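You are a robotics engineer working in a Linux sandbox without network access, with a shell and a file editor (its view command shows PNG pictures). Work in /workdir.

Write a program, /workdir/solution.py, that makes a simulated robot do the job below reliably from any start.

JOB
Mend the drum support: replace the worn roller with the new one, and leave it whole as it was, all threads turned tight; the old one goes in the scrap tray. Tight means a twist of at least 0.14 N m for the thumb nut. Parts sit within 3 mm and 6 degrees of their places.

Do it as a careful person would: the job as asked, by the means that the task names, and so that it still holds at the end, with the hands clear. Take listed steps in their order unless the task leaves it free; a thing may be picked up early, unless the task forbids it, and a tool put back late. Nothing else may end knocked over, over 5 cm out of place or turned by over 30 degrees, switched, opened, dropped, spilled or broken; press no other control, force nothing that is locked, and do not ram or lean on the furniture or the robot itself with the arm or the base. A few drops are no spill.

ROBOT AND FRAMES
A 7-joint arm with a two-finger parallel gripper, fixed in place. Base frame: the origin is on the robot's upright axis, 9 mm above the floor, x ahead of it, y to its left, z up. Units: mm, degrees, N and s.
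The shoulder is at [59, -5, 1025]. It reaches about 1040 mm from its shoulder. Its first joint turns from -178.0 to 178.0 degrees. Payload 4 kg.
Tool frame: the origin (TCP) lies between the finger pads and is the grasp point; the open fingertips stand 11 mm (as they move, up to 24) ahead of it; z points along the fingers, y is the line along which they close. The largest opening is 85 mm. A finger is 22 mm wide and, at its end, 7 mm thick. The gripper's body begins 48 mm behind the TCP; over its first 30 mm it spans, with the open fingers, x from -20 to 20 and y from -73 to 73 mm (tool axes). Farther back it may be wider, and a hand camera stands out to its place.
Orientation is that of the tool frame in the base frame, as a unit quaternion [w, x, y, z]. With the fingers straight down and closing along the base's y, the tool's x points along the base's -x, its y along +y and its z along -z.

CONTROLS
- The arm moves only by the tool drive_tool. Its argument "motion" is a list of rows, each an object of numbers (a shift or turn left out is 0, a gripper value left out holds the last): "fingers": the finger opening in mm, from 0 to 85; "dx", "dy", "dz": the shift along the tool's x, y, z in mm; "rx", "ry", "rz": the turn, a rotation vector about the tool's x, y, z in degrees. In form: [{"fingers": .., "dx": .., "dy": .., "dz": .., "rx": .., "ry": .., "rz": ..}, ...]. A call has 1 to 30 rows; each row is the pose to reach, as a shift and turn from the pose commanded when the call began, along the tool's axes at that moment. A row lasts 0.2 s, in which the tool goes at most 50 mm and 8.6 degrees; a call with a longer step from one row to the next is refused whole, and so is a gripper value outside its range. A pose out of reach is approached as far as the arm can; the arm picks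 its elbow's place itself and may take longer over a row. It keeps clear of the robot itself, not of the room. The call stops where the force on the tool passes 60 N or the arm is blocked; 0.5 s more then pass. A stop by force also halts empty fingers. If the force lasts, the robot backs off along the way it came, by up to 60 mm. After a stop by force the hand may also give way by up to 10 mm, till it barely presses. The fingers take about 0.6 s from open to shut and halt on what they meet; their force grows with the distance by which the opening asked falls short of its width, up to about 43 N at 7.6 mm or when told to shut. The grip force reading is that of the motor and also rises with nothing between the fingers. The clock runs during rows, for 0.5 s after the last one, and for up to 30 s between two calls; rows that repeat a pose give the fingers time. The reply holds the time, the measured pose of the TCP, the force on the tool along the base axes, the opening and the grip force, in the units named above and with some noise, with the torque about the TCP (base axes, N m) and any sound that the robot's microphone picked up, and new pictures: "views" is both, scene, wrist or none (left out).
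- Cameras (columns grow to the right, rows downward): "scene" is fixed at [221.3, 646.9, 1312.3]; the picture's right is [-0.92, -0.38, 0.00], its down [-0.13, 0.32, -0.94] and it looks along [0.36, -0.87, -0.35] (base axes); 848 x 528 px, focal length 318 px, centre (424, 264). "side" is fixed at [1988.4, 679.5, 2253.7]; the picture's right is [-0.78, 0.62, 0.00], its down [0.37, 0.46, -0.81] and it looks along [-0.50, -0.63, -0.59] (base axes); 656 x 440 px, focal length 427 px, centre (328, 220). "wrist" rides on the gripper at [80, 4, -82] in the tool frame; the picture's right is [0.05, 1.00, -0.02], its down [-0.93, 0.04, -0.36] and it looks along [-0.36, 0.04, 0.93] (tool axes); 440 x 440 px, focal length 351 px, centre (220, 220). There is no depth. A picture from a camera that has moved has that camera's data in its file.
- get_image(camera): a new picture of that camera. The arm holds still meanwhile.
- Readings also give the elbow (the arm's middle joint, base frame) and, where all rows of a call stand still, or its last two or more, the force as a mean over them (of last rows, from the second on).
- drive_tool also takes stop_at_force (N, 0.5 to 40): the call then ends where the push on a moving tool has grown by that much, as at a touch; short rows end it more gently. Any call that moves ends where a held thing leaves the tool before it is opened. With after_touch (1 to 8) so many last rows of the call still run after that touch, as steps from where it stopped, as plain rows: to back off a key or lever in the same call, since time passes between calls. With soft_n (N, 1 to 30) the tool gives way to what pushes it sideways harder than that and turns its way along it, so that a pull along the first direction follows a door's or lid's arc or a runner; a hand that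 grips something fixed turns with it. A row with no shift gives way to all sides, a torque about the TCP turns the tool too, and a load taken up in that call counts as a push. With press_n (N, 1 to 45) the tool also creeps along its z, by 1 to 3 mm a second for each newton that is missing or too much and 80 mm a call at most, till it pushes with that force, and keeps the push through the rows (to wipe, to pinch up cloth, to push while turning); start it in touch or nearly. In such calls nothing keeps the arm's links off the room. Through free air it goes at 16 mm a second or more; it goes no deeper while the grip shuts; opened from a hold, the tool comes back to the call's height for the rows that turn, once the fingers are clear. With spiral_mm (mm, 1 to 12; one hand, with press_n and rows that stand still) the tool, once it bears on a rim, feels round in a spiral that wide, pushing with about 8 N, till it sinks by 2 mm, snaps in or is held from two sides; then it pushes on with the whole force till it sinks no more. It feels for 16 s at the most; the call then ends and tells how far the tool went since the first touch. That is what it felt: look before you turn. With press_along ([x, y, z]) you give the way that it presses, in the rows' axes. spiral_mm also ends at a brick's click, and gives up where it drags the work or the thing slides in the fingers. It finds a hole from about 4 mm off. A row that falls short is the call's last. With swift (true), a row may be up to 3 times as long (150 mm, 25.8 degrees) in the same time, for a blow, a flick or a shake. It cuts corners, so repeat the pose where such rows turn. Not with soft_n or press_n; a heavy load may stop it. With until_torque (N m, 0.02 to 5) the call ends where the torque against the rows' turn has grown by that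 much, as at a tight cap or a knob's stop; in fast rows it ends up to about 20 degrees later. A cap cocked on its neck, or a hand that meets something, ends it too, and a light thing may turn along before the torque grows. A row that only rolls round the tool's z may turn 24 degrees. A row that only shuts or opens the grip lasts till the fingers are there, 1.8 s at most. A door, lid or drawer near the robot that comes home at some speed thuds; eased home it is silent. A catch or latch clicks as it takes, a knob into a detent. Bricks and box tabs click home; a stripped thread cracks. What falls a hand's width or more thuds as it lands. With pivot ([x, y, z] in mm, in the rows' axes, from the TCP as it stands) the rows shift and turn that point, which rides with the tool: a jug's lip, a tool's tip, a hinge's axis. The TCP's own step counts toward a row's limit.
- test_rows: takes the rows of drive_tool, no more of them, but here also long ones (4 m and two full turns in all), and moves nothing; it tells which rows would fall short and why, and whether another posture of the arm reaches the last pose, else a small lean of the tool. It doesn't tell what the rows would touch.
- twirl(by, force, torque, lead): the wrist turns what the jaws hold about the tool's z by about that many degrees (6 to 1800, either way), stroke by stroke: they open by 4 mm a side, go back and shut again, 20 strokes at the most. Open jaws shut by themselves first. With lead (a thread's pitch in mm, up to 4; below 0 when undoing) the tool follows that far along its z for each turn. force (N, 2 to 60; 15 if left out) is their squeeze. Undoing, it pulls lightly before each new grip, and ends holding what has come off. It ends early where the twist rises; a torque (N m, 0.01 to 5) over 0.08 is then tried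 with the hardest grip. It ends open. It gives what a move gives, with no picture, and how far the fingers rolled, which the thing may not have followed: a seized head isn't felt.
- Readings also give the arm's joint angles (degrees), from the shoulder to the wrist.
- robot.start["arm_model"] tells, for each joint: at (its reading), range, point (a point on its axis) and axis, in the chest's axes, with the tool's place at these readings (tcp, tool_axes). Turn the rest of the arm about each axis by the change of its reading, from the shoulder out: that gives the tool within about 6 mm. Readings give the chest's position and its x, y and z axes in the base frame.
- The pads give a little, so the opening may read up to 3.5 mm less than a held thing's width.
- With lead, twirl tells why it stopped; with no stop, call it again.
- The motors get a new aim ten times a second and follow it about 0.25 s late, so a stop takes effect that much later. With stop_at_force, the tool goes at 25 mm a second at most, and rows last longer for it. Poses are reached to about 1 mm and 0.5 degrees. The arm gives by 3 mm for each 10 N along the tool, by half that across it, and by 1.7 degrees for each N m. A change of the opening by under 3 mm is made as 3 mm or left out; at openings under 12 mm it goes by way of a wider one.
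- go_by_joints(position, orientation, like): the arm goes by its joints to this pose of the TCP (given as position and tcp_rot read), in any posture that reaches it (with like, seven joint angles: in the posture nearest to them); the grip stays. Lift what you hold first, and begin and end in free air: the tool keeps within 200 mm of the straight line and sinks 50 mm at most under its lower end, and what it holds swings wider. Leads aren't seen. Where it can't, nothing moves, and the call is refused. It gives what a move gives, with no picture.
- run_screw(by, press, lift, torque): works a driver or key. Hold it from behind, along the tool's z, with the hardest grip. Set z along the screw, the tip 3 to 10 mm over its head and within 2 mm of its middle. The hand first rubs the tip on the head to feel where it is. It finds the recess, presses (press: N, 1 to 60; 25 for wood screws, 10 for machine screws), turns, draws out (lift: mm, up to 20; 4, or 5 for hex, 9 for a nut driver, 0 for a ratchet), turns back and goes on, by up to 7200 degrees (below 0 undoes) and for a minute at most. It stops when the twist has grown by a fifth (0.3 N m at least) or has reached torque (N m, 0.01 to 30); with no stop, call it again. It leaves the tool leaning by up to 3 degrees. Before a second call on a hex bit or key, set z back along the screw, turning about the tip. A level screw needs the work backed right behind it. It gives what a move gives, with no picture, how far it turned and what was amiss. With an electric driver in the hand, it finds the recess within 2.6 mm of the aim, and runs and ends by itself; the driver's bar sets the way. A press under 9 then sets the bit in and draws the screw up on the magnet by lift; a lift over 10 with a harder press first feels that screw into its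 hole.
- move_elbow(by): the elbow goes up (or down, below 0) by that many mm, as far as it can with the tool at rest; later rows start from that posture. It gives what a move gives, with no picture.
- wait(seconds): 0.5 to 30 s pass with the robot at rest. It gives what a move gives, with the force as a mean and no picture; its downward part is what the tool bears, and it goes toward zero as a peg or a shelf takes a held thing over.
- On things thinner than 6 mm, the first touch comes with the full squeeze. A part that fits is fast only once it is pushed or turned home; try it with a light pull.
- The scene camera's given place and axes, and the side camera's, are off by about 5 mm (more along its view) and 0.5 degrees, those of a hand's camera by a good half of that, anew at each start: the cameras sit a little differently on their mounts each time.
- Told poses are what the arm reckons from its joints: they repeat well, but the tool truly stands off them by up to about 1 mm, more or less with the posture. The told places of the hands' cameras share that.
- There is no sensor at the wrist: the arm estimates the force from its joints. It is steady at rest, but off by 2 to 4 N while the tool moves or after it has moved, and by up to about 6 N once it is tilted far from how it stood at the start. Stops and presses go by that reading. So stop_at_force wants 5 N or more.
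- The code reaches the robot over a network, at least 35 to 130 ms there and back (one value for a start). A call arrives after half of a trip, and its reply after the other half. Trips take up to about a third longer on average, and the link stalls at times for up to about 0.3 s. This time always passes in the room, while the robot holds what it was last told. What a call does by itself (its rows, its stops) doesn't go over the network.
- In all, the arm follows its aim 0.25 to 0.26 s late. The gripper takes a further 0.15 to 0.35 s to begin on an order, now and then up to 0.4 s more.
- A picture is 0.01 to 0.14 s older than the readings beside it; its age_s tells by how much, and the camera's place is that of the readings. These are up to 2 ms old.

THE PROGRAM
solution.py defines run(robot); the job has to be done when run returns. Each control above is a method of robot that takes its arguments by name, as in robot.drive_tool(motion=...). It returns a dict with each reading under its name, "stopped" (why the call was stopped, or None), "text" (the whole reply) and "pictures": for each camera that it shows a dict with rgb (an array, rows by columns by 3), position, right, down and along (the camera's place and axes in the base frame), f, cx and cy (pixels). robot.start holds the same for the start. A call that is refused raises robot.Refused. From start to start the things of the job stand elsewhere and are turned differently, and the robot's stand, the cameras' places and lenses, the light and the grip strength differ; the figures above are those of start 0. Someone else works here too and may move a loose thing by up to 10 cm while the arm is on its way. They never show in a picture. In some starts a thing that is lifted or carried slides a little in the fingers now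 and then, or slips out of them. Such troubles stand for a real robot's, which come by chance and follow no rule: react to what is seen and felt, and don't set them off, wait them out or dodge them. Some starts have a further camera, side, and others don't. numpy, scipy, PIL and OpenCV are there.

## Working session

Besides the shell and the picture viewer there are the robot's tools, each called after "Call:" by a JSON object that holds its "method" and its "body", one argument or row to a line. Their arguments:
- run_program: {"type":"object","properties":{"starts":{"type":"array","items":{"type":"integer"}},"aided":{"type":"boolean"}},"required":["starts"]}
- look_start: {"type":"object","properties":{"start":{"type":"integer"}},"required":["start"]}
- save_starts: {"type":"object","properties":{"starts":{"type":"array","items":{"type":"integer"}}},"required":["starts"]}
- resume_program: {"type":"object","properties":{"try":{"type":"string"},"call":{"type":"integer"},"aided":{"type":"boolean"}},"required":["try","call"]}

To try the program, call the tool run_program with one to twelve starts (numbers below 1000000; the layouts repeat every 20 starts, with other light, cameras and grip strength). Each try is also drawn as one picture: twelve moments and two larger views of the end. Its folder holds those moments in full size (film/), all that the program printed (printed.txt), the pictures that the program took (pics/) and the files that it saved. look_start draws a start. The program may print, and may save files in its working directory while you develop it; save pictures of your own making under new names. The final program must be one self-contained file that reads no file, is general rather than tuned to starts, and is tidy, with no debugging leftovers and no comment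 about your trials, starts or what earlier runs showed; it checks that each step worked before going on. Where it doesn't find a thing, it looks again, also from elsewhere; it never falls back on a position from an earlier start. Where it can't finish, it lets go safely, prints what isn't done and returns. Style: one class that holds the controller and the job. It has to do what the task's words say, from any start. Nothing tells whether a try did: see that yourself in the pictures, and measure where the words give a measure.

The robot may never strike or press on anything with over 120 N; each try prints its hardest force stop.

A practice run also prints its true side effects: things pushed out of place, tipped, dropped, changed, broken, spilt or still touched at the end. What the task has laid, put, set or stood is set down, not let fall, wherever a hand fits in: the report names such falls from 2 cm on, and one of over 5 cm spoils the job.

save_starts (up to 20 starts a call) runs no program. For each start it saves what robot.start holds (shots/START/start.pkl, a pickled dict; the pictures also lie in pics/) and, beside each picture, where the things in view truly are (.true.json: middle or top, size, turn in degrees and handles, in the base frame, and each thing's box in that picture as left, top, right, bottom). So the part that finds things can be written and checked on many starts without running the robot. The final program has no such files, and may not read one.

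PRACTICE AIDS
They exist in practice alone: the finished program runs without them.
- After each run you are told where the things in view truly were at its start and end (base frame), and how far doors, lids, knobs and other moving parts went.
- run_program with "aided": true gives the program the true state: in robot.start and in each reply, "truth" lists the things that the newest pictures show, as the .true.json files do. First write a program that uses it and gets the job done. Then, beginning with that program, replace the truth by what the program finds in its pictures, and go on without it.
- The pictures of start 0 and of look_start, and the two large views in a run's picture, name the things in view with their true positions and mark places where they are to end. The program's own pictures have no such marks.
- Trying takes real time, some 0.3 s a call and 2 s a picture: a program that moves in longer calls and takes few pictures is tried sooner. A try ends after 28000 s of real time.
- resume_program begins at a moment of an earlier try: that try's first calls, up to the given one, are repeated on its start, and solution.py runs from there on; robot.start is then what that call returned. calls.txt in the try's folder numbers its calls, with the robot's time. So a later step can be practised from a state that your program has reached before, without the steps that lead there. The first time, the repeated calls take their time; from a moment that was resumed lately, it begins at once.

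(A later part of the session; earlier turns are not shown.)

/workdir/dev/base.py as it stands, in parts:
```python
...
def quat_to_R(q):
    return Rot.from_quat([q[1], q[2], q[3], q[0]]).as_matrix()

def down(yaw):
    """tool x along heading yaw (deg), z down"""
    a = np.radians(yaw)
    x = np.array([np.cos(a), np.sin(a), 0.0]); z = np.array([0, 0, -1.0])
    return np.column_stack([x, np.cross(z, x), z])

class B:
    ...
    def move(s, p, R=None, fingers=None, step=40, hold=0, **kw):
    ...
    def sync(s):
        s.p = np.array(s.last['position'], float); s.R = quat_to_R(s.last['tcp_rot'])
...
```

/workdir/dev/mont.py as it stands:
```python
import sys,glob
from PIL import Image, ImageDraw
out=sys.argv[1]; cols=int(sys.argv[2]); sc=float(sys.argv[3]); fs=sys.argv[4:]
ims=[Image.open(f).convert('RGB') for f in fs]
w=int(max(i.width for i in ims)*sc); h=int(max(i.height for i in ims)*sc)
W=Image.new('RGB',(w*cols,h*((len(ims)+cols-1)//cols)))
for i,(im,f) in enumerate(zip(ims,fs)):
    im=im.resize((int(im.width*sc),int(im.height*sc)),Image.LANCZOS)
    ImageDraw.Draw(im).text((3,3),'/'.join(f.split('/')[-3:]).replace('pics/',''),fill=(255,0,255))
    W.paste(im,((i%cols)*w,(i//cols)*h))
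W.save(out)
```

```bash
cd /workdir; d=$(ls -d runs/* | tail -1); grep -v -e '^chest' -e '^elbow' -e "^{'stopped" $d/printed.txt | head -80; grep "^{'stopped" $d/printed.txt | tail -1
```

```text
 t 3.8 pos [521.3, 308.9, 918.6] cmd [522. 309. 919.] F [-0.1, 1.3, -0.8] T [-0.18, 0.0, 0.09] w 45.2 g 0.0 j [29.2, 39.7, -8.3, 73.4, 5.8, 67.4, -106.1] stop None
 t 5.4 pos [522.1, 308.5, 831.8] cmd [522.  309.  831.9] F [-0.6, 1.1, 0.9] T [-0.08, -0.06, 0.08] w 45.2 g 0.1 j [29.7, 45.5, -7.1, 79.7, 6.2, 55.2, -106.0] stop None
     roller bracket [546.0, 249.0, 782.0] -68.0 0 [747.0, 817.0]
     thumb nut [522.0, 309.0, 812.0] 65.0 0 [804.0, 819.0]
     thumb nut [570.0, 188.0, 812.0] -110.0 0 [805.0, 820.0]
 t 6.6 pos [522.1, 308.6, 832.0] cmd [522.  309.  831.9] F [-0.6, 1.0, 0.9] T [-0.07, -0.07, 0.08] w 45.2 g 0.0 j [29.7, 45.5, -7.1, 79.7, 6.2, 55.2, -106.0] stop None
 t 8.4 pos [522.0, 308.5, 832.0] cmd [522.  309.  831.9] F [-0.6, 0.9, 0.8] T [-0.06, -0.02, 0.05] w 25.2 g 21.1 j [29.7, 45.5, -7.1, 79.7, 6.2, 55.2, -106.0] stop None
     roller bracket [546.0, 249.0, 782.0] -68.0 0 [747.0, 817.0]
     thumb nut [522.0, 309.0, 812.0] 65.0 0 [804.0, 819.0]
     thumb nut [570.0, 188.0, 812.0] -110.0 0 [805.0, 820.0]
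 t 9.5 pos [522.0, 308.5, 832.0] cmd [522.  309.  831.9] F [-0.6, 1.0, 0.8] T [-0.06, -0.04, 0.03] w 25.2 g 21.5 j [29.7, 45.5, -7.1, 79.7, 6.2, 55.2, -106.1] stop None
clock: 37.7
position: [522.1, 308.5, 833.4]
tcp_rot: [0.0, 0.561, 0.828, -0.002]
wrist_force: [-0.3, 0.4, 0.8]
mean force: [-0.29, 0.35, 0.8]
wrist_torque: [-0.06, 0.01, 0.1]
gripper_width: 38.4
grasp_force: 0.0
joint angles: [13.1, 52.0, -40.1, 78.5, 35.1, 62.3, 53.0]
fingers rolled: -360.0
strokes: 3
     roller bracket [546.0, 249.0, 782.0] -68.0 0 [747.0, 817.0]
     thumb nut [522.0, 309.0, 813.0] 65.0 0 [806.0, 820.0]
     thumb nut [570.0, 189.0, 812.0] -110.0 0 [805.0, 820.0]
clock: 79.1
position: [522.2, 308.4, 835.1]
tcp_rot: [0.001, 0.563, 0.827, -0.006]
wrist_force: [0.0, -0.1, 0.3]
mean force: [-0.01, -0.06, 0.34]
wrist_torque: [0.02, 0.05, 0.21]
gripper_width: 38.4
grasp_force: 0.1
joint angles: [17.2, 49.7, -31.6, 78.2, 27.6, 60.4, 57.9]
fingers rolled: -360.0
strokes: 4
     roller bracket [546.0, 249.0, 782.0] -68.0 0 [747.0, 817.0]
     thumb nut [522.0, 309.0, 814.0] 65.0 0 [807.0, 822.0]
     thumb nut [570.0, 188.0, 812.0] -110.0 0 [805.0, 820.0]
clock: 122.9
position: [521.6, 309.3, 836.6]
tcp_rot: [-0.002, 0.56, 0.828, -0.006]
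wrist_force: [-0.2, 0.8, 0.3]
mean force: [-0.25, 0.8, 0.34]
wrist_torque: [0.01, -0.05, 0.11]
gripper_width: 38.4
grasp_force: 0.1
joint angles: [19.0, 48.7, -27.8, 77.9, 23.9, 60.0, 60.9]
fingers rolled: -360.0
strokes: 4
     roller bracket [546.0, 249.0, 782.0] -68.0 0 [747.0, 817.0]
     thumb nut [521.0, 309.0, 815.0] 66.0 0 [808.0, 823.0]
     thumb nut [570.0, 189.0, 812.0] -110.0 0 [805.0, 820.0]
clock: 163.8
position: [522.3, 308.8, 837.8]
tcp_rot: [-0.001, 0.561, 0.828, -0.01]
wrist_force: [0.1, 0.1, 0.9]
mean force: [0.02, 0.07, 0.9]
wrist_torque: [-0.04, 0.04, 0.11]
gripper_width: 38.4
grasp_force: 0.2
joint angles: [20.3, 48.4, -25.6, 77.4, 22.2, 60.3, 62.0]
fingers rolled: -360.0
strokes: 4
     roller bracket [546.0, 249.0, 782.0] -68.0 0 [747.0, 817.0]
     thumb nut [522.0, 309.0, 816.0] 66.0 0 [809.0, 824.0]
     thumb nut [570.0, 189.0, 812.0] -110.0 0 [805.0, 820.0]
clock: 219.1
position: [522.5, 308.0, 839.2]
tcp_rot: [0.007, 0.736, 0.677, -0.013]
wrist_force: [0.2, 2.3, 0.6]
mean force: [0.13, 2.31, 0.6]
wrist_torque: [-0.23, 0.02, 0.1]
gripper_width: 38.0
grasp_force: 0.1
joint angles: [24.5, 47.0, -17.8, 77.3, 16.1, 59.5, 39.8]
fingers rolled: -290.0
strokes: 6
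stopped: it turns too hard, or the strokes slip, at about 0.49 N m
     roller bracket [546.0, 248.0, 782.0] -68.0 0 [747.0, 817.0]
{'stopped': 'it turns too hard, or the strokes slip, at about 0.37 N m', 'clock': 396.1, 'position': [518.7, 305.3, 843.1], 'tcp_rot': [0.011, 0.834, 0.551, -0.013], 'wrist_force': [0.6, -0.2, 0.7], 'mean force': [1.15, -0.46, 0.65], 'wrist_torque': [0.1, 0.16, 0.13], 'gripper_width': 38.4, 'grasp_force': 0.0, 'joint angles': [27.4, 45.6, -12.4, 78.0, 11.7, 59.2, 24.4], 'elbow': [327.8, 133.0, 1320.1], 'chest position': [-0.1, 0.0, 1024.9], 'chest axes': [[1.0, 0.0, 0.0], [0.0, 1.0, 0.0], [0.0, 0.0, 1.0]], 'fingers rolled': -292.0, 'strokes': 8}
```

```bash
cd /workdir && d=runs/003_start3; grep -v -e '^chest' -e '^elbow' -e "^{'stopped" -e '^joint' -e '^mean' $d/printed.txt | sed -n '68,86p'; cat $d/calls.txt | tr '\n' ';'; ls $d/pics | grep png | tr '\n' ' '; python3 dev/mont.py pics/a.png 4 1 $(ls $d/pics/*wrist.png | tail -11)
```

```text
strokes: 6
stopped: it turns too hard, or the strokes slip, at about 0.49 N m
     roller bracket [546.0, 248.0, 782.0] -68.0 0 [747.0, 817.0]
     thumb nut [522.0, 308.0, 817.0] -4.0 0 [810.0, 825.0]
     thumb nut [571.0, 188.0, 812.0] -110.0 0 [805.0, 820.0]
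clock: 284.9
position: [520.9, 307.1, 840.7]
tcp_rot: [0.005, 0.716, 0.698, -0.015]
wrist_force: [0.0, 1.2, 1.2]
wrist_torque: [-0.13, 0.13, 0.16]
gripper_width: 38.8
grasp_force: 0.0
fingers rolled: -360.0
strokes: 8
     roller bracket [548.0, 247.0, 782.0] -64.0 0 [747.0, 817.0]
     thumb nut [520.0, 306.0, 817.0] 2.0 0 [810.0, 825.0]
     thumb nut [576.0, 189.0, 812.0] -106.0 0 [805.0, 820.0]
clock: 332.4
position: [520.3, 305.2, 841.6]
1 3.8 s drive_tool;2 5.4 s drive_tool;3 6.6 s wait;4 8.4 s drive_tool;5 9.5 s wait;6 37.7 s twirl;7 37.8 s get_image;8 79.1 s twirl;9 79.2 s get_image;10 122.9 s twirl;11 123.0 s get_image;12 163.8 s twirl;13 163.9 s get_image;14 219.1 s twirl;15 219.2 s get_image;16 284.9 s twirl;17 284.9 s get_image;18 332.4 s twirl;19 332.5 s get_image;20 396.1 s twirl;21 396.2 s get_image;000_scene.png 000_side.png 000_wrist.png 001_wrist.png 002_wrist.png 005_wrist.png 009_wrist.png 012_wrist.png 015_wrist.png 018_wrist.png 021_wrist.png 024_wrist.png 027_wrist.png 030_wrist.png 
```

View /workdir/pics/a.png

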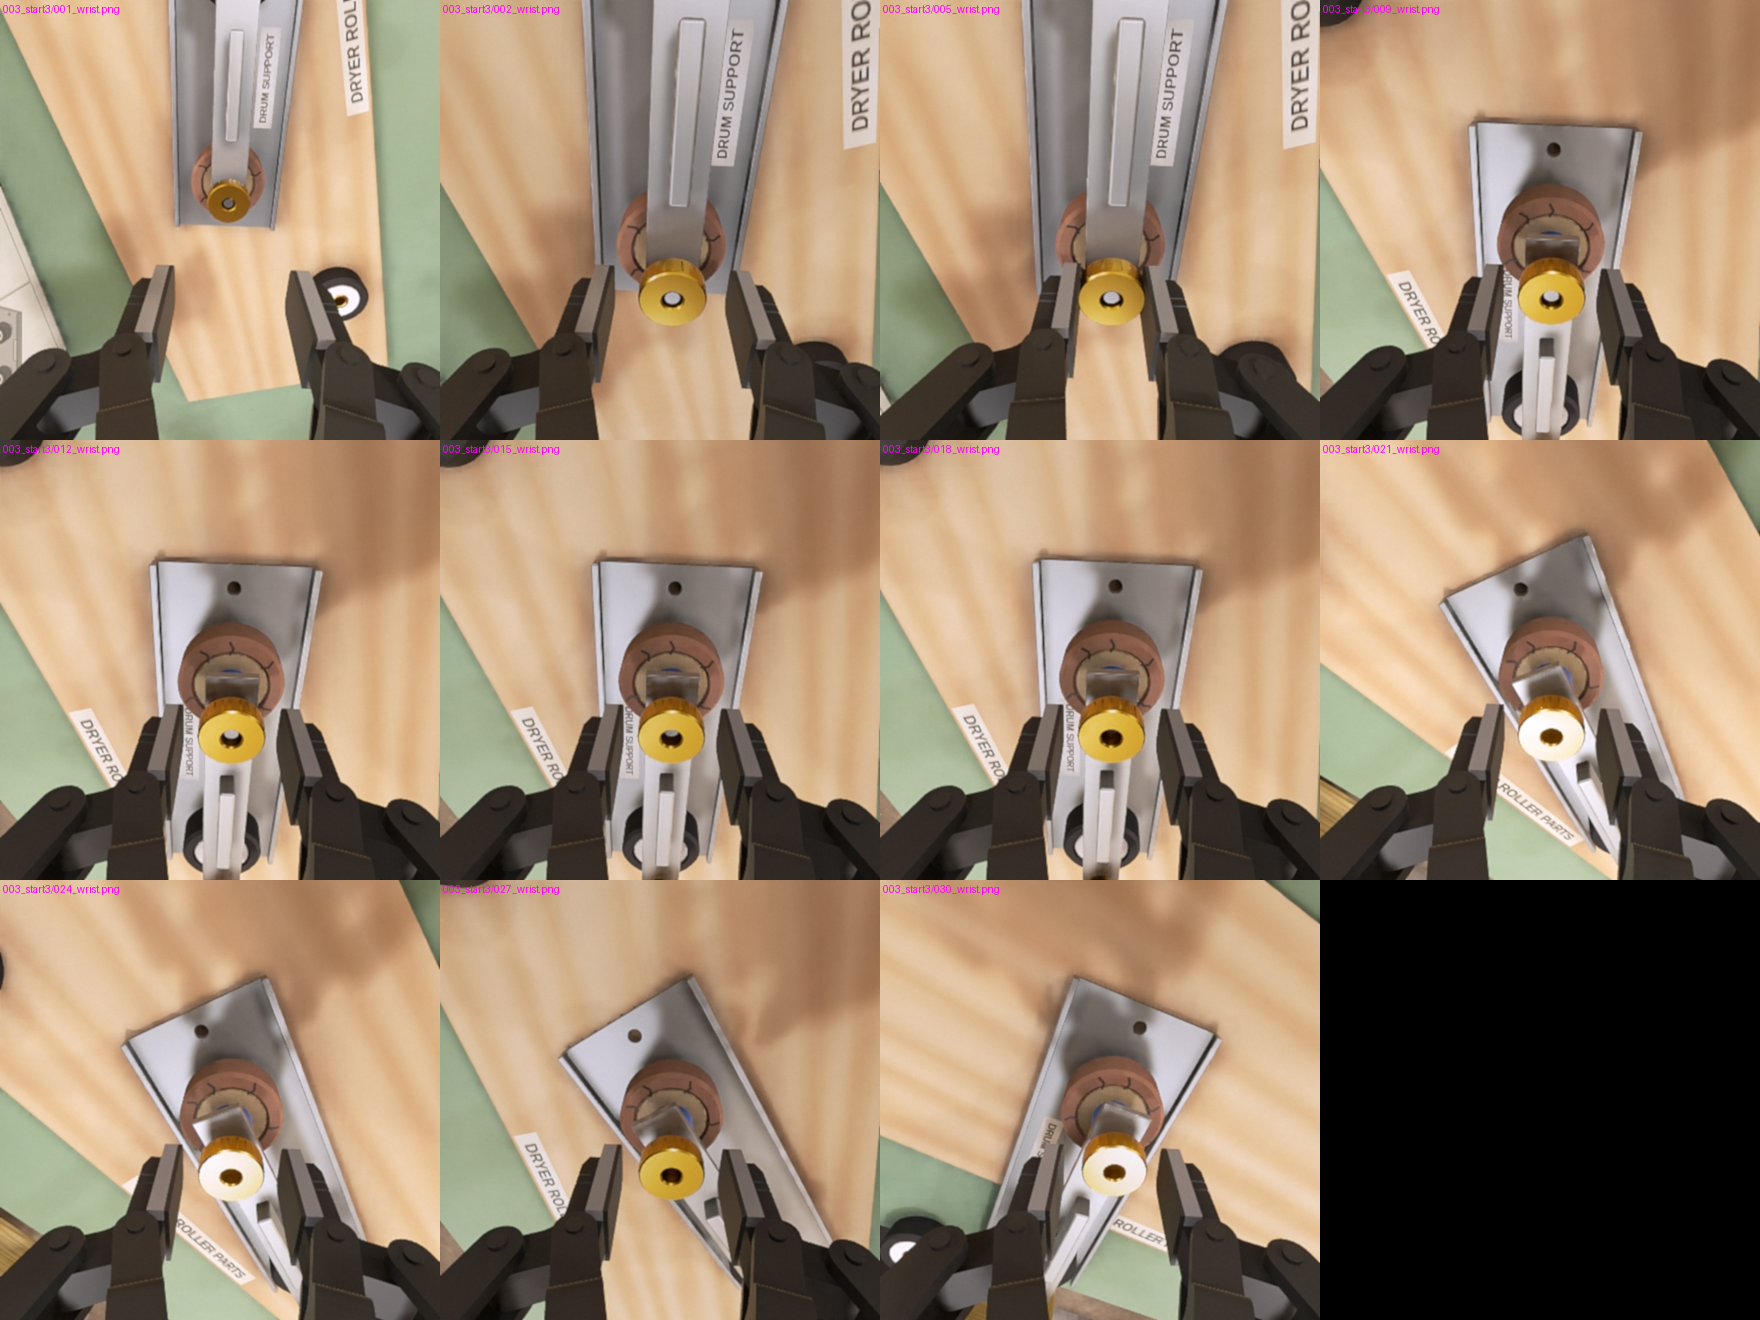

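```bash
cd /workdir && cat >> dev/base.py <<'EOF'
    def roll(s, deg, dz=0.0, step=24, hold=0, **kw):
        n = int(np.ceil(abs(deg) / step))
        rows = [dict(rz=deg * i / n, dz=dz * i / n) for i in list(range(1, n + 1)) + [n] * hold]
        s.last = s.r.drive_tool(motion=rows, **kw)
        s.p = s.p + s.R[:, 2] * dz; s.R = s.R @ Rot.from_euler('z', deg, degrees=True).as_matrix()
        if s.last['stopped']: s.sync()
    def grip(s, w, n=1, **kw):
        s.last = s.r.drive_tool(motion=[dict(fingers=w)] * n, **kw)
    def yaw(s):
        R = quat_to_R(s.last['tcp_rot']); return np.degrees(np.arctan2(R[1, 0], R[0, 0]))
    def brief(s, tag=''):
        l = s.last
        R = quat_to_R(l['tcp_rot'])
        extra = {k: v for k, v in l.items() if k not in ('text', 'truth', 'pictures', 'clock', 'position', 'tcp_rot', 'wrist_force', 'wrist_torque', 'gripper_width', 'grasp_force', 'joint angles', 'elbow', 'chest position', 'chest axes', 'mean force') and v is not None and not k.startswith('joints allow')}
        print(tag, 't', l['clock'], l['position'], 'yaw %.1f' % s.yaw(), 'lean', np.round(np.degrees(R[:2, 2]), 1), 'F', l.get('mean force', l['wrist_force']), 'Tz', l['wrist_torque'][2], 'w', l['gripper_width'], 'g', l['grasp_force'], 'j1,7', l['joint angles'][0], l['joint angles'][6], extra or '')

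def tip(w): return 11 + np.sqrt(57.5**2 - (37 - (85 - w) / 2)**2) - 44

def tr(b, names=('thumb nut', 'roller bracket')):
    print('    ', '; '.join(f"{t['name']} {t['centre']} y{t['yaw']} t{t['tilt']}" for t in b.last.get('truth') or [] if t['name'] in names))
EOF
cat dev/base.py > solution.py; cat >> solution.py <<'EOF'

def run(robot):
    b = B(robot); b.brief('start')
    b.move(b.p + [0, 0, -1], down(b.yaw()), hold=1); b.brief('level')
    b.roll(220); b.brief('back')
    b.grip(15); b.brief('grip')
    for k in range(6):
        try:
            b.roll(-48, dz=-0.16)
        except robot.Refused as e:
            print(e); b.roll(-48)
        b.brief('turn')
        if k >= 3:
            for j in range(3):
                b.move(b.p + [0, 0, 0.8], hold=2, views='wrist' if j == 2 else 'none'); b.brief('  pull')
            tr(b)
            b.move(b.p + [0, 0, -2.4], hold=2); b.brief('  back')
    for j in range(5):
        b.move(b.p + [0, 0, 2], hold=2, views='wrist' if j == 4 else 'none'); b.brief('  pull')
    tr(b)
EOF
```

```text
(no output)
```

Call:
{"method": "resume_program", "body": {
  "try": "003_start3",
  "call": 13,
  "aided": true
}}

```text
start 3: the program ran to its end; ended at 198 s after 26 calls; force stops 0; side effects: dr nut0 is still touched; picture: runs/004_start3/film.png
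truly, at the start (base frame, mm): roller bracket middle [546.0, 249.0, 782.0], turned -68.0 degrees; new roller middle [379.0, 376.0, 757.0], turned -12.0 degrees; new roller middle [570.0, 188.0, 774.0], turned -68.0 degrees; keeper bar middle [546.0, 249.0, 807.0], turned -68.0 degrees; thumb nut middle [522.0, 309.0, 812.0], turned 65.0 degrees; thumb nut middle [570.0, 188.0, 812.0], turned -110.0 degrees; worn roller middle [522.0, 309.0, 774.0], turned -68.0 degrees; scrap top [752.0, 76.0, 751.0], turned -34.0 degrees
truly, at the end (base frame, mm): roller bracket middle [546.0, 249.0, 782.0], turned -68.0 degrees; new roller middle [379.0, 376.0, 757.0], turned -12.0 degrees; spacer middle [522.0, 309.0, 791.0], turned -68.0 degrees; new roller middle [570.0, 188.0, 774.0], turned -68.0 degrees; spacer middle [570.0, 188.0, 791.0], turned -68.0 degrees; keeper bar middle [546.0, 249.0, 807.0], turned -68.0 degrees; thumb nut middle [522.0, 309.0, 827.0], turned -8.0 degrees; thumb nut middle [570.0, 188.0, 812.0], turned -110.0 degrees; worn roller middle [522.0, 309.0, 774.0], turned -68.0 degrees; scrap top [752.0, 76.0, 751.0], turned -34.0 degrees; dryer roller parts board middle [577.0, 243.0, 743.0], turned -51.0 degrees; drum support leaflet middle [775.0, 444.0, 871.0], turned -61.0 degrees; scrap tray middle [752.0, 76.0, 760.0], turned -34.0 degrees
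46.0, 249.0, 782.0] y-68.0 t0; thumb nut [522.0, 309.0, 817.0] y-103.0 t0; thumb nut [570.0, 188.0, 812.0] y-110.0 t0
  back t 179.7 [522.0, 308.3, 837.4] yaw 83.7 lean [ 0.1 -0.2] F [-1.62, 0.28, -0.1] Tz 0.17 w 25.6 g 34.7 j1,7 3.0 9.0 
turn t 181.2 [522.3, 308.9, 838.1] yaw 132.0 lean [-0.2 -0.2] F [-0.3, 1.3, 0.2] Tz 0.11 w 25.6 g 34.4 j1,7 2.0 54.9 
  pull t 182.3 [522.3, 308.9, 838.8] yaw 131.8 lean [-0.2 -0.1] F [-0.32, 0.96, 0.39] Tz 0.09 w 25.6 g 35.4 j1,7 2.0 54.7 
  pull t 183.5 [522.1, 308.9, 839.5] yaw 131.8 lean [-0.2 -0.2] F [-0.43, 0.89, 0.23] Tz 0.09 w 25.6 g 34.4 j1,7 2.0 54.7 
  pull t 184.7 [522.2, 309.0, 840.4] yaw 131.8 lean [-0.2 -0.2] F [-0.34, 0.87, 0.12] Tz 0.12 w 25.6 g 34.6 j1,7 2.0 54.8 
     roller bracket [546.0, 249.0, 782.0] y-68.0 t0; thumb nut [522.0, 309.0, 820.0] y-55.0 t0; thumb nut [570.0, 188.0, 812.0] y-110.0 t0
  back t 185.9 [522.3, 308.9, 837.6] yaw 131.8 lean [-0.2 -0.2] F [-0.31, 0.95, 0.32] Tz 0.22 w 25.6 g 34.6 j1,7 2.0 54.7 
turn t 187.4 [522.4, 308.5, 837.6] yaw 179.8 lean [-0.1  0. ] F [0.0, 1.6, 0.2] Tz 0.05 w 25.6 g 35.0 j1,7 1.5 100.9 
  pull t 188.6 [522.3, 308.7, 838.7] yaw 179.5 lean [-0.1  0. ] F [0.04, 1.63, -0.43] Tz 0.02 w 25.6 g 34.3 j1,7 1.6 100.7 
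  pull t 189.8 [522.2, 308.6, 839.3] yaw 179.5 lean [-0.1  0. ] F [-0.1, 1.41, -0.39] Tz 0.01 w 25.6 g 34.1 j1,7 1.6 100.7 
  pull t 191.0 [522.5, 308.7, 840.2] yaw 179.5 lean [-0.1  0. ] F [0.0, 1.45, -0.62] Tz 0.01 w 25.6 g 34.8 j1,7 1.6 100.8 
     roller bracket [546.0, 249.0, 782.0] y-68.0 t0; thumb nut [522.0, 309.0, 820.0] y-8.0 t0; thumb nut [570.0, 188.0, 812.0] y-110.0 t0
  back t 192.2 [522.3, 308.7, 838.3] yaw 179.5 lean [-0.1  0. ] F [-0.36, 1.47, -0.45] Tz 0.1 w 25.6 g 34.9 j1,7 1.6 100.7 
  pull t 193.4 [522.5, 308.8, 840.3] yaw 179.5 lean [-0.1  0. ] F [-0.56, 1.07, -0.22] Tz 0.05 w 25.6 g 34.7 j1,7 1.6 100.8 
  pull t 194.6 [522.3, 308.8, 842.1] yaw 179.5 lean [-0.1  0. ] F [-0.61, 0.63, -0.45] Tz 0.08 w 25.6 g 34.7 j1,7 1.6 100.9 
  pull t 195.8 [522.4, 308.8, 844.0] yaw 179.5 lean [-0.1  0. ] F [-0.59, 0.39, -0.31] Tz 0.09 w 25.6 g 34.8 j1,7 1.6 101.0 
  pull t 197.0 [522.4, 308.6, 845.9] yaw 179.5 lean [-0.1  0. ] F [-0.17, 0.4, -0.83] Tz 0.1 w 25.6 g 34.6 j1,7 1.6 101.0 
  pull t 198.2 [522.3, 308.7, 847.6] yaw 179.5 lean [-0.1  0. ] F [-0.02, 0.72, -1.25] Tz 0.09 w 25.6 g 34.1 j1,7 1.6 101.1 
     roller bracket [546.0, 249.0, 782.0] y-68.0 t0; thumb nut [522.0, 309.0, 827.0] y-8.0 t0; thumb nut [570.0, 188.0, 812.0] y-110.0 t0
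```

```bash
cd /workdir; d=$(ls -d runs/* | tail -1); head -24 $d/printed.txt
```

```text
start t 163.9 [522.2, 308.8, 837.7] yaw 111.8 lean [-0.7 -0.9] F [0.1, 0.1, 0.9] Tz 0.1 w 38.4 g 0.0 j1,7 20.3 62.0 {'taken': '', 'arm_model': {'at': [-4.3, 13.56, 25.78, 89.32, -5.97, 78.47, -149.36], 'range': [[-175.0, 175.0], [-126.0, 126.0], [-175.0, 175.0], [2.0, 145.0], [-175.0, 175.0], [-117.0, 117.0], [-175.0, 175.0]], 'point': [[60.0, 0.0, -128.4], [59.6, -5.4, 0.0], [108.3, -15.4, 204.5], [160.6, -13.6, 408.4], [339.4, -112.2, 366.1], [428.8, -164.9, 345.0], [429.0, -164.8, 177.6]], 'axis': [[0.0, 0.0, 1.0], [0.075, 0.9972, 0.0], [-0.2338, 0.0176, -0.9721], [0.4891, 0.8662, -0.1019], [-0.843, 0.4995, 0.1995], [0.5098, 0.8603, 0.0], [-0.0003, 0.0002, 1.0]], 'slides': [False, False, False, False, False, False, False], 'tcp': [429.0, -164.9, 35.5], 'tool_axes': [[-1.0, 0.0, -0.0003], [0.0, 1.0, -0.0002], [0.0003, -0.0002, -1.0]]}}
level t 164.9 [522.0, 308.5, 836.9] yaw 111.8 lean [ 0.  -0.2] F [0.7, 0.2, 0.8] Tz 0.17 w 38.4 g 0.1 j1,7 19.9 61.8 
back t 168.8 [522.1, 308.8, 837.1] yaw -108.4 lean [0.2 0.1] F [-0.1, 2.6, -0.3] Tz 0.1 w 38.4 g 0.2 j1,7 63.0 -107.3 
grip t 170.0 [521.8, 308.8, 836.9] yaw -108.2 lean [0.  0.2] F [-0.38, 2.59, -0.02] Tz 0.13 w 25.6 g 34.0 j1,7 62.9 -107.2 
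turn t 171.2 [521.7, 308.8, 837.0] yaw -60.3 lean [ 0. -0.] F [-0.6, 1.2, -0.3] Tz 0.12 w 25.6 g 34.6 j1,7 47.7 -77.8 
turn t 172.4 [521.7, 308.7, 837.1] yaw -12.2 lean [-0.  -0.2] F [-0.4, 0.0, 0.4] Tz -0.03 w 25.6 g 34.7 j1,7 28.9 -51.5 
turn t 173.5 [521.7, 308.5, 837.2] yaw 35.7 lean [ 0.2 -0.2] F [-1.0, 2.1, -0.3] Tz 0.2 w 25.6 g 35.0 j1,7 12.2 -24.3 
turn t 174.9 [522.0, 308.3, 837.4] yaw 83.7 lean [ 0.1 -0.2] F [-1.8, 1.0, -0.1] Tz 0.19 w 25.6 g 34.2 j1,7 2.9 9.0 
  pull t 176.1 [522.0, 308.3, 837.4] yaw 83.7 lean [ 0.1 -0.2] F [-0.98, 1.26, -2.44] Tz 0.21 w 25.6 g 34.7 j1,7 2.9 9.0 
  pull t 177.3 [522.0, 308.3, 837.4] yaw 83.7 lean [-0.  -0.2] F [-0.7, 1.35, -5.16] Tz 0.21 w 25.6 g 34.1 j1,7 2.9 9.1 
  pull t 178.5 [522.0, 308.3, 837.4] yaw 83.7 lean [-0.  -0.2] F [-0.92, 1.03, -5.95] Tz 0.21 w 25.6 g 34.5 j1,7 2.9 9.1 
     roller bracket [546.0, 249.0, 782.0] y-68.0 t0; thumb nut [522.0, 309.0, 817.0] y-103.0 t0; thumb nut [570.0, 188.0, 812.0] y-110.0 t0
  back t 179.7 [522.0, 308.3, 837.4] yaw 83.7 lean [ 0.1 -0.2] F [-1.62, 0.28, -0.1] Tz 0.17 w 25.6 g 34.7 j1,7 3.0 9.0 
turn t 181.2 [522.3, 308.9, 838.1] yaw 132.0 lean [-0.2 -0.2] F [-0.3, 1.3, 0.2] Tz 0.11 w 25.6 g 34.4 j1,7 2.0 54.9 
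  pull t 182.3 [522.3, 308.9, 838.8] yaw 131.8 lean [-0.2 -0.1] F [-0.32, 0.96, 0.39] Tz 0.09 w 25.6 g 35.4 j1,7 2.0 54.7 
  pull t 183.5 [522.1, 308.9, 839.5] yaw 131.8 lean [-0.2 -0.2] F [-0.43, 0.89, 0.23] Tz 0.09 w 25.6 g 34.4 j1,7 2.0 54.7 
  pull t 184.7 [522.2, 309.0, 840.4] yaw 131.8 lean [-0.2 -0.2] F [-0.34, 0.87, 0.12] Tz 0.12 w 25.6 g 34.6 j1,7 2.0 54.8 
     roller bracket [546.0, 249.0, 782.0] y-68.0 t0; thumb nut [522.0, 309.0, 820.0] y-55.0 t0; thumb nut [570.0, 188.0, 812.0] y-110.0 t0
  back t 185.9 [522.3, 308.9, 837.6] yaw 131.8 lean [-0.2 -0.2] F [-0.31, 0.95, 0.32] Tz 0.22 w 25.6 g 34.6 j1,7 2.0 54.7 
turn t 187.4 [522.4, 308.5, 837.6] yaw 179.8 lean [-0.1  0. ] F [0.0, 1.6, 0.2] Tz 0.05 w 25.6 g 35.0 j1,7 1.5 100.9 
  pull t 188.6 [522.3, 308.7, 838.7] yaw 179.5 lean [-0.1  0. ] F [0.04, 1.63, -0.43] Tz 0.02 w 25.6 g 34.3 j1,7 1.6 100.7 
  pull t 189.8 [522.2, 308.6, 839.3] yaw 179.5 lean [-0.1  0. ] F [-0.1, 1.41, -0.39] Tz 0.01 w 25.6 g 34.1 j1,7 1.6 100.7 
  pull t 191.0 [522.5, 308.7, 840.2] yaw 179.5 lean [-0.1  0. ] F [0.0, 1.45, -0.62] Tz 0.01 w 25.6 g 34.8 j1,7 1.6 100.8 
     roller bracket [546.0, 249.0, 782.0] y-68.0 t0; thumb nut [522.0, 309.0, 820.0] y-8.0 t0; thumb nut [570.0, 188.0, 812.0] y-110.0 t0
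```

```bash
cd /workdir && tail -3 runs/004_start3/calls.txt; sed -i "s/'chest axes', 'mean force')/'chest axes', 'mean force', 'arm_model', 'taken')/" dev/base.py; cat dev/base.py > solution.py; cat >> solution.py <<'EOF'

def run(robot):
    b = B(robot); b.brief('start')
    p0 = np.array([522.1, 308.8, 837.5])
    R = down(112)
    b.move(p0 + [0, 0, 20], down(b.yaw()), hold=1, views='wrist'); b.brief('up')
    b.move(p0 + [0, 0, 50], R, hold=1, views='wrist'); b.brief('up')
    b.move(p0 + [0, 0, 20] - 55 * R[:, 0], R, hold=1, views='wrist'); b.brief('up')
    b.move(p0 + [0, 0, 20], R, hold=1); b.brief('up')
    b.move(p0 + [0, 0, 4], R, step=3, hold=2); b.brief('down')
    for z in (2, 1, 0, -1):
        b.move(p0 + [0, 0, z], R, hold=2); b.brief('down')
    b.roll(300, dz=1.0, hold=2, views='wrist'); b.brief('turn'); tr(b)
    b.move(b.p + [0, 0, 2.5], hold=2); b.brief('pull')
    b.move(b.p + [0, 0, 1.5], hold=2); b.brief('pull')
    b.move(b.p + [0, 0, -3], hold=2); b.brief('back')
    for k in range(7):
        b.grip(36); b.brief('open')
        b.roll(-300); b.brief('back')
        b.grip(15); b.brief('shut')
        b.roll(300, dz=1.0, until_torque=0.25, views='wrist'); b.brief('turn'); tr(b)
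        if b.last['stopped'] and k >= 4: break
    for k in range(4):
        b.last = robot.wait(seconds=0.5); b.brief('wait')
        b.roll(4, hold=1, views='wrist'); b.brief('more'); tr(b)
    b.grip(36); b.brief('open')
    b.last = robot.wait(seconds=0.5); b.brief('wait')
EOF
```

```text
37 195.8 s drive_tool
38 197.0 s drive_tool
39 198.2 s drive_tool
```

Call:
{"method": "resume_program", "body": {
  "try": "004_start3",
  "call": 39,
  "aided": true
}}

```text
start 3: the program ran to its end; ended at 301 s after 47 calls; force stops 0; side effects: none; picture: runs/005_start3/film.png
truly, at the start (base frame, mm): roller bracket middle [546.0, 249.0, 782.0], turned -68.0 degrees; new roller middle [379.0, 376.0, 757.0], turned -12.0 degrees; new roller middle [570.0, 188.0, 774.0], turned -68.0 degrees; keeper bar middle [546.0, 249.0, 807.0], turned -68.0 degrees; thumb nut middle [522.0, 309.0, 812.0], turned 65.0 degrees; thumb nut middle [570.0, 188.0, 812.0], turned -110.0 degrees; worn roller middle [522.0, 309.0, 774.0], turned -68.0 degrees; scrap top [752.0, 76.0, 751.0], turned -34.0 degrees
truly, at the end (base frame, mm): roller bracket middle [546.0, 249.0, 782.0], turned -68.0 degrees; new roller middle [379.0, 376.0, 757.0], turned -12.0 degrees; spacer middle [522.0, 309.0, 791.0], turned -68.0 degrees; new roller middle [570.0, 188.0, 774.0], turned -68.0 degrees; keeper bar middle [546.0, 249.0, 807.0], turned -68.0 degrees; thumb nut middle [522.0, 309.0, 811.0], turned -77.0 degrees; thumb nut middle [570.0, 188.0, 812.0], turned -110.0 degrees; worn roller middle [522.0, 309.0, 774.0], turned -68.0 degrees; scrap top [752.0, 76.0, 751.0], turned -34.0 degrees; dryer roller parts board middle [577.0, 243.0, 743.0], turned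 -51.0 degrees; drum support leaflet middle [775.0, 444.0, 871.0], turned -61.0 degrees; scrap tray middle [752.0, 76.0, 760.0], turned -34.0 degrees
 0.13 w 36.8 g 0.1 j1,7 62.0 -42.4 
back t 284.0 [522.4, 307.9, 832.4] yaw -102.9 lean [-0.1  0.3] F [-0.1, 1.1, 0.2] Tz 0.12 w 36.4 g 0.1 j1,7 2.6 175.4 
shut t 285.2 [521.9, 308.0, 832.6] yaw -102.8 lean [-0.3  0.4] F [-0.34, 0.38, 0.09] Tz 0.08 w 25.6 g 36.6 j1,7 2.6 175.5 
turn t 290.8 [522.0, 308.6, 831.8] yaw 9.3 lean [-0.   0.2] F [-1.0, 2.0, 0.0] Tz -0.12 w 25.2 g 35.7 j1,7 47.8 -7.6 {'stopped': 'stopped in row 12: the torque grew by the amount asked; the commanded pose is now the measured one', 'stopped in row 12': 'the torque grew by the amount asked; the commanded pose is now the measured one'}
     roller bracket [546.0, 249.0, 782.0] y-68.0 t0; thumb nut [522.0, 309.0, 811.0] y-66.0 t0; thumb nut [570.0, 188.0, 812.0] y-110.0 t0
wait t 291.8 [522.0, 308.6, 831.8] yaw 9.3 lean [-0.   0.1] F [-1.0, 2.01, 0.28] Tz -0.1 w 25.2 g 34.9 j1,7 47.9 -7.6 
more t 292.8 [522.1, 308.5, 831.8] yaw 6.0 lean [-0.1  0.3] F [-0.5, 0.8, -0.1] Tz 0.38 w 25.2 g 35.7 j1,7 48.1 -10.3 
     roller bracket [546.0, 249.0, 782.0] y-68.0 t0; thumb nut [522.0, 309.0, 811.0] y-69.0 t0; thumb nut [570.0, 188.0, 812.0] y-110.0 t0
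wait t 293.9 [522.1, 308.5, 831.8] yaw 6.0 lean [-0.1  0.3] F [-0.43, 0.83, -0.11] Tz 0.36 w 25.2 g 35.5 j1,7 48.1 -10.3 
more t 294.9 [522.1, 308.5, 831.8] yaw 2.1 lean [-0.1  0.3] F [0.1, -0.1, 0.4] Tz 0.42 w 25.2 g 36.2 j1,7 48.6 -13.6 
     roller bracket [546.0, 249.0, 782.0] y-68.0 t0; thumb nut [522.0, 309.0, 811.0] y-73.0 t0; thumb nut [570.0, 188.0, 812.0] y-110.0 t0
wait t 296.0 [522.1, 308.5, 831.8] yaw 1.9 lean [-0.1  0.3] F [0.05, -0.06, 0.23] Tz 0.41 w 25.2 g 35.5 j1,7 48.6 -13.7 
more t 297.0 [522.0, 308.5, 831.8] yaw -1.9 lean [-0.1  0.5] F [0.0, 0.3, 0.5] Tz 0.36 w 25.2 g 35.1 j1,7 49.1 -17.0 
     roller bracket [546.0, 249.0, 782.0] y-68.0 t0; thumb nut [522.0, 309.0, 811.0] y-77.0 t0; thumb nut [570.0, 188.0, 812.0] y-110.0 t0
wait t 298.1 [522.0, 308.5, 831.8] yaw -1.9 lean [-0.1  0.3] F [-0.1, 0.23, 0.44] Tz 0.35 w 25.2 g 36.2 j1,7 49.1 -17.0 
more t 299.1 [522.1, 308.5, 831.8] yaw -5.7 lean [0.  0.3] F [0.5, 0.4, -0.1] Tz 0.6 w 25.2 g 36.0 j1,7 49.6 -20.4 
     roller bracket [546.0, 249.0, 782.0] y-68.0 t0; thumb nut [522.0, 309.0, 811.0] y-77.0 t0; thumb nut [570.0, 188.0, 812.0] y-110.0 t0
open t 300.3 [522.1, 308.5, 831.8] yaw -6.2 lean [0.  0.3] F [0.31, 0.74, -0.08] Tz 0.19 w 36.4 g 0.0 j1,7 49.6 -20.8 
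wait t 301.4 [522.1, 308.5, 831.8] yaw -6.2 lean [0.  0.3] F [0.18, 0.86, -0.12] Tz 0.19 w 36.4 g 0.0 j1,7 49.6 -20.8
```

```bash
cd /workdir; d=$(ls -d runs/* | tail -1); head -36 $d/printed.txt | cut -c1-170;  python3 dev/mont.py pics/a.png 3 1.5 $(ls $d/pics/*wrist.png | head -4 | tail -3); ls $d/pics | grep png | tr '\n' ' '
```

```text
start t 198.2 [522.3, 308.8, 847.7] yaw 179.5 lean [-0.1  0. ] F [-0.02, 0.72, -1.25] Tz 0.09 w 25.6 g 34.2 j1,7 1.6 101.1 
up t 199.2 [521.4, 308.8, 858.1] yaw 179.5 lean [-0.1  0. ] F [0.0, 0.6, -0.5] Tz 0.13 w 25.6 g 34.8 j1,7 1.7 101.3 
up t 201.8 [522.2, 308.6, 888.1] yaw 112.3 lean [ 0.2 -0.1] F [-0.7, 0.4, -1.2] Tz 0.08 w 25.6 g 34.4 j1,7 2.4 37.4 
up t 203.0 [542.8, 257.6, 857.4] yaw 112.3 lean [ 0.  -0.2] F [-0.7, 0.6, 0.3] Tz 0.28 w 25.6 g 34.3 j1,7 -4.4 40.5 
up t 204.2 [522.0, 308.9, 857.7] yaw 112.4 lean [ 0.1 -0.1] F [-0.1, 1.1, 0.6] Tz 0.21 w 25.6 g 34.9 j1,7 2.1 36.0 
down t 206.4 [522.0, 309.1, 841.5] yaw 112.4 lean [ 0.  -0.2] F [-0.8, 0.68, 0.06] Tz 0.26 w 25.6 g 34.4 j1,7 2.1 35.5 
down t 207.6 [521.8, 309.1, 839.8] yaw 112.4 lean [ 0.  -0.2] F [-0.45, 0.52, 0.25] Tz 0.21 w 25.6 g 33.9 j1,7 2.1 35.5 
down t 208.8 [521.9, 309.1, 838.5] yaw 112.4 lean [ 0.  -0.2] F [-0.35, 0.53, 0.21] Tz 0.14 w 25.6 g 33.9 j1,7 2.1 35.4 
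down t 209.9 [522.0, 309.1, 837.7] yaw 112.3 lean [ 0.1 -0.1] F [0.0, 0.74, 0.6] Tz 0.16 w 25.6 g 33.4 j1,7 2.1 35.4 
down t 211.2 [522.0, 309.1, 837.7] yaw 112.3 lean [ 0.1 -0.1] F [-0.24, 0.47, 2.7] Tz 0.16 w 25.6 g 33.3 j1,7 2.1 35.4 
turn t 216.3 [521.5, 309.2, 836.8] yaw 172.3 lean [0. 0.] F [0.1, -0.34, 2.52] Tz 0.16 w 25.6 g 34.5 j1,7 69.3 -175.3 
     roller bracket [546.0, 249.0, 782.0] y-68.0 t0; thumb nut [522.0, 309.0, 816.0] y-18.0 t0; thumb nut [570.0, 189.0, 812.0] y-110.0 t0
pull t 217.5 [521.5, 309.2, 836.8] yaw 172.4 lean [0. 0.] F [1.46, 0.74, -3.56] Tz 0.17 w 25.6 g 33.8 j1,7 69.3 -175.3 
pull t 218.7 [521.4, 309.2, 837.0] yaw 172.4 lean [0. 0.] F [0.72, 0.36, -7.27] Tz 0.2 w 25.6 g 33.9 j1,7 69.3 -174.9 
back t 219.9 [521.6, 309.4, 836.8] yaw 172.4 lean [0. 0.] F [-0.02, 0.33, -2.42] Tz 0.2 w 25.6 g 33.7 j1,7 69.3 -175.1 
open t 221.1 [521.9, 309.1, 837.0] yaw 172.4 lean [-0.  -0.1] F [0.34, 0.98, 0.1] Tz 0.15 w 36.4 g 0.0 j1,7 69.3 -175.1 
back t 226.0 [521.9, 308.2, 836.7] yaw 112.2 lean [ 0.3 -0.2] F [0.6, 1.1, -0.4] Tz 0.4 w 36.4 g 0.1 j1,7 6.2 43.4 
shut t 227.2 [521.8, 308.4, 836.9] yaw 112.2 lean [ 0.3 -0.2] F [0.85, 1.38, -0.08] Tz 0.4 w 25.6 g 35.6 j1,7 6.3 43.4 
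turn t 231.9 [521.9, 308.9, 836.2] yaw 172.4 lean [0.  0.1] F [-2.4, -0.9, 0.9] Tz 0.11 w 25.2 g 36.3 j1,7 69.2 -175.2 
     roller bracket [546.0, 249.0, 782.0] y-68.0 t0; thumb nut [521.0, 309.0, 815.0] y40.0 t0; thumb nut [570.0, 189.0, 812.0] y-110.0 t0
open t 233.1 [521.9, 309.0, 836.4] yaw 172.3 lean [0.  0.1] F [-0.74, 0.12, 0.51] Tz 0.14 w 36.4 g 0.0 j1,7 69.3 -175.2 
back t 238.0 [522.5, 308.2, 836.2] yaw 112.3 lean [-0.  -0.3] F [0.3, 1.3, 0.4] Tz 0.14 w 36.4 g 0.1 j1,7 5.5 42.5 
shut t 239.2 [522.1, 308.5, 836.0] yaw 112.2 lean [-0.  -0.3] F [0.06, 1.16, 0.46] Tz 0.16 w 25.2 g 33.2 j1,7 5.6 42.5 
turn t 243.9 [521.7, 308.8, 835.2] yaw 172.4 lean [0.1 0.1] F [-0.5, 1.3, 0.1] Tz 0.06 w 25.2 g 33.6 j1,7 69.4 -174.8 
     roller bracket [546.0, 249.0, 782.0] y-68.0 t0; thumb nut [521.0, 309.0, 814.0] y99.0 t0; thumb nut [570.0, 189.0, 812.0] y-110.0 t0
open t 244.9 [521.8, 308.8, 835.4] yaw 172.4 lean [0.1 0.1] F [0.11, 1.57, -0.02] Tz 0.03 w 36.4 g 0.1 j1,7 69.4 -174.8 
back t 249.8 [522.4, 308.8, 834.6] yaw 112.3 lean [ 0.3 -0. ] F [0.1, 1.8, -0.3] Tz 0.02 w 36.4 g 0.0 j1,7 6.2 43.6 
shut t 251.0 [521.7, 309.2, 835.0] yaw 112.3 lean [ 0.3 -0. ] F [-0.96, 1.01, 0.09] Tz 0.03 w 25.2 g 33.0 j1,7 6.3 43.6 
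turn t 252.4 [521.7, 309.2, 834.8] yaw 64.8 lean [ 0.1 -0.1] F [1.5, 0.6, 1.0] Tz 0.08 w 25.2 g 33.1 j1,7 19.8 14.7 {'stopped': 'stopped in row 4: the torque grew by the 
     roller bracket [546.0, 249.0, 782.0] y-68.0 t0; thumb nut [521.0, 309.0, 814.0] y51.0 t0; thumb nut [570.0, 189.0, 812.0] y-110.0 t0
open t 253.6 [521.7, 309.2, 834.8] yaw 65.3 lean [0. 0.] F [0.89, 1.36, 0.8] Tz 0.13 w 36.4 g 0.1 j1,7 19.7 15.1 
back t 258.0 [521.9, 308.4, 834.4] yaw -102.8 lean [-0.3  0.4] F [0.2, 1.2, 0.8] Tz 0.08 w 36.4 g 0.0 j1,7 3.1 175.4 {'out of reach, approached as far as the arm can': 'r
shut t 259.2 [521.7, 308.5, 834.6] yaw -102.8 lean [-0.3  0.4] F [-0.13, 1.35, 0.87] Tz 0.08 w 26.0 g 35.2 j1,7 3.1 175.4 
turn t 265.2 [521.8, 308.0, 833.6] yaw -43.1 lean [-0.   0.5] F [-0.7, 1.8, 0.8] Tz 0.06 w 25.6 g 34.3 j1,7 63.2 -40.6 
     roller bracket [546.0, 249.0, 782.0] y-68.0 t0; thumb nut [521.0, 309.0, 813.0] y113.0 t0; thumb nut [570.0, 188.0, 812.0] y-110.0 t0
open t 266.4 [521.9, 308.2, 833.6] yaw -43.1 lean [-0.2  0.1] F [0.12, 1.85, 0.99] Tz 0.1 w 35.6 g 0.1 j1,7 63.2 -41.1 
050_wrist.png 051_wrist.png 052_wrist.png 053_wrist.png 061_wrist.png 069_wrist.png 074_wrist.png 079_wrist.png 084_wrist.png 089_wrist.png 093_wrist.png 096_wrist.png 098_wrist.png 100_wrist.png 102_wrist.png 
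```

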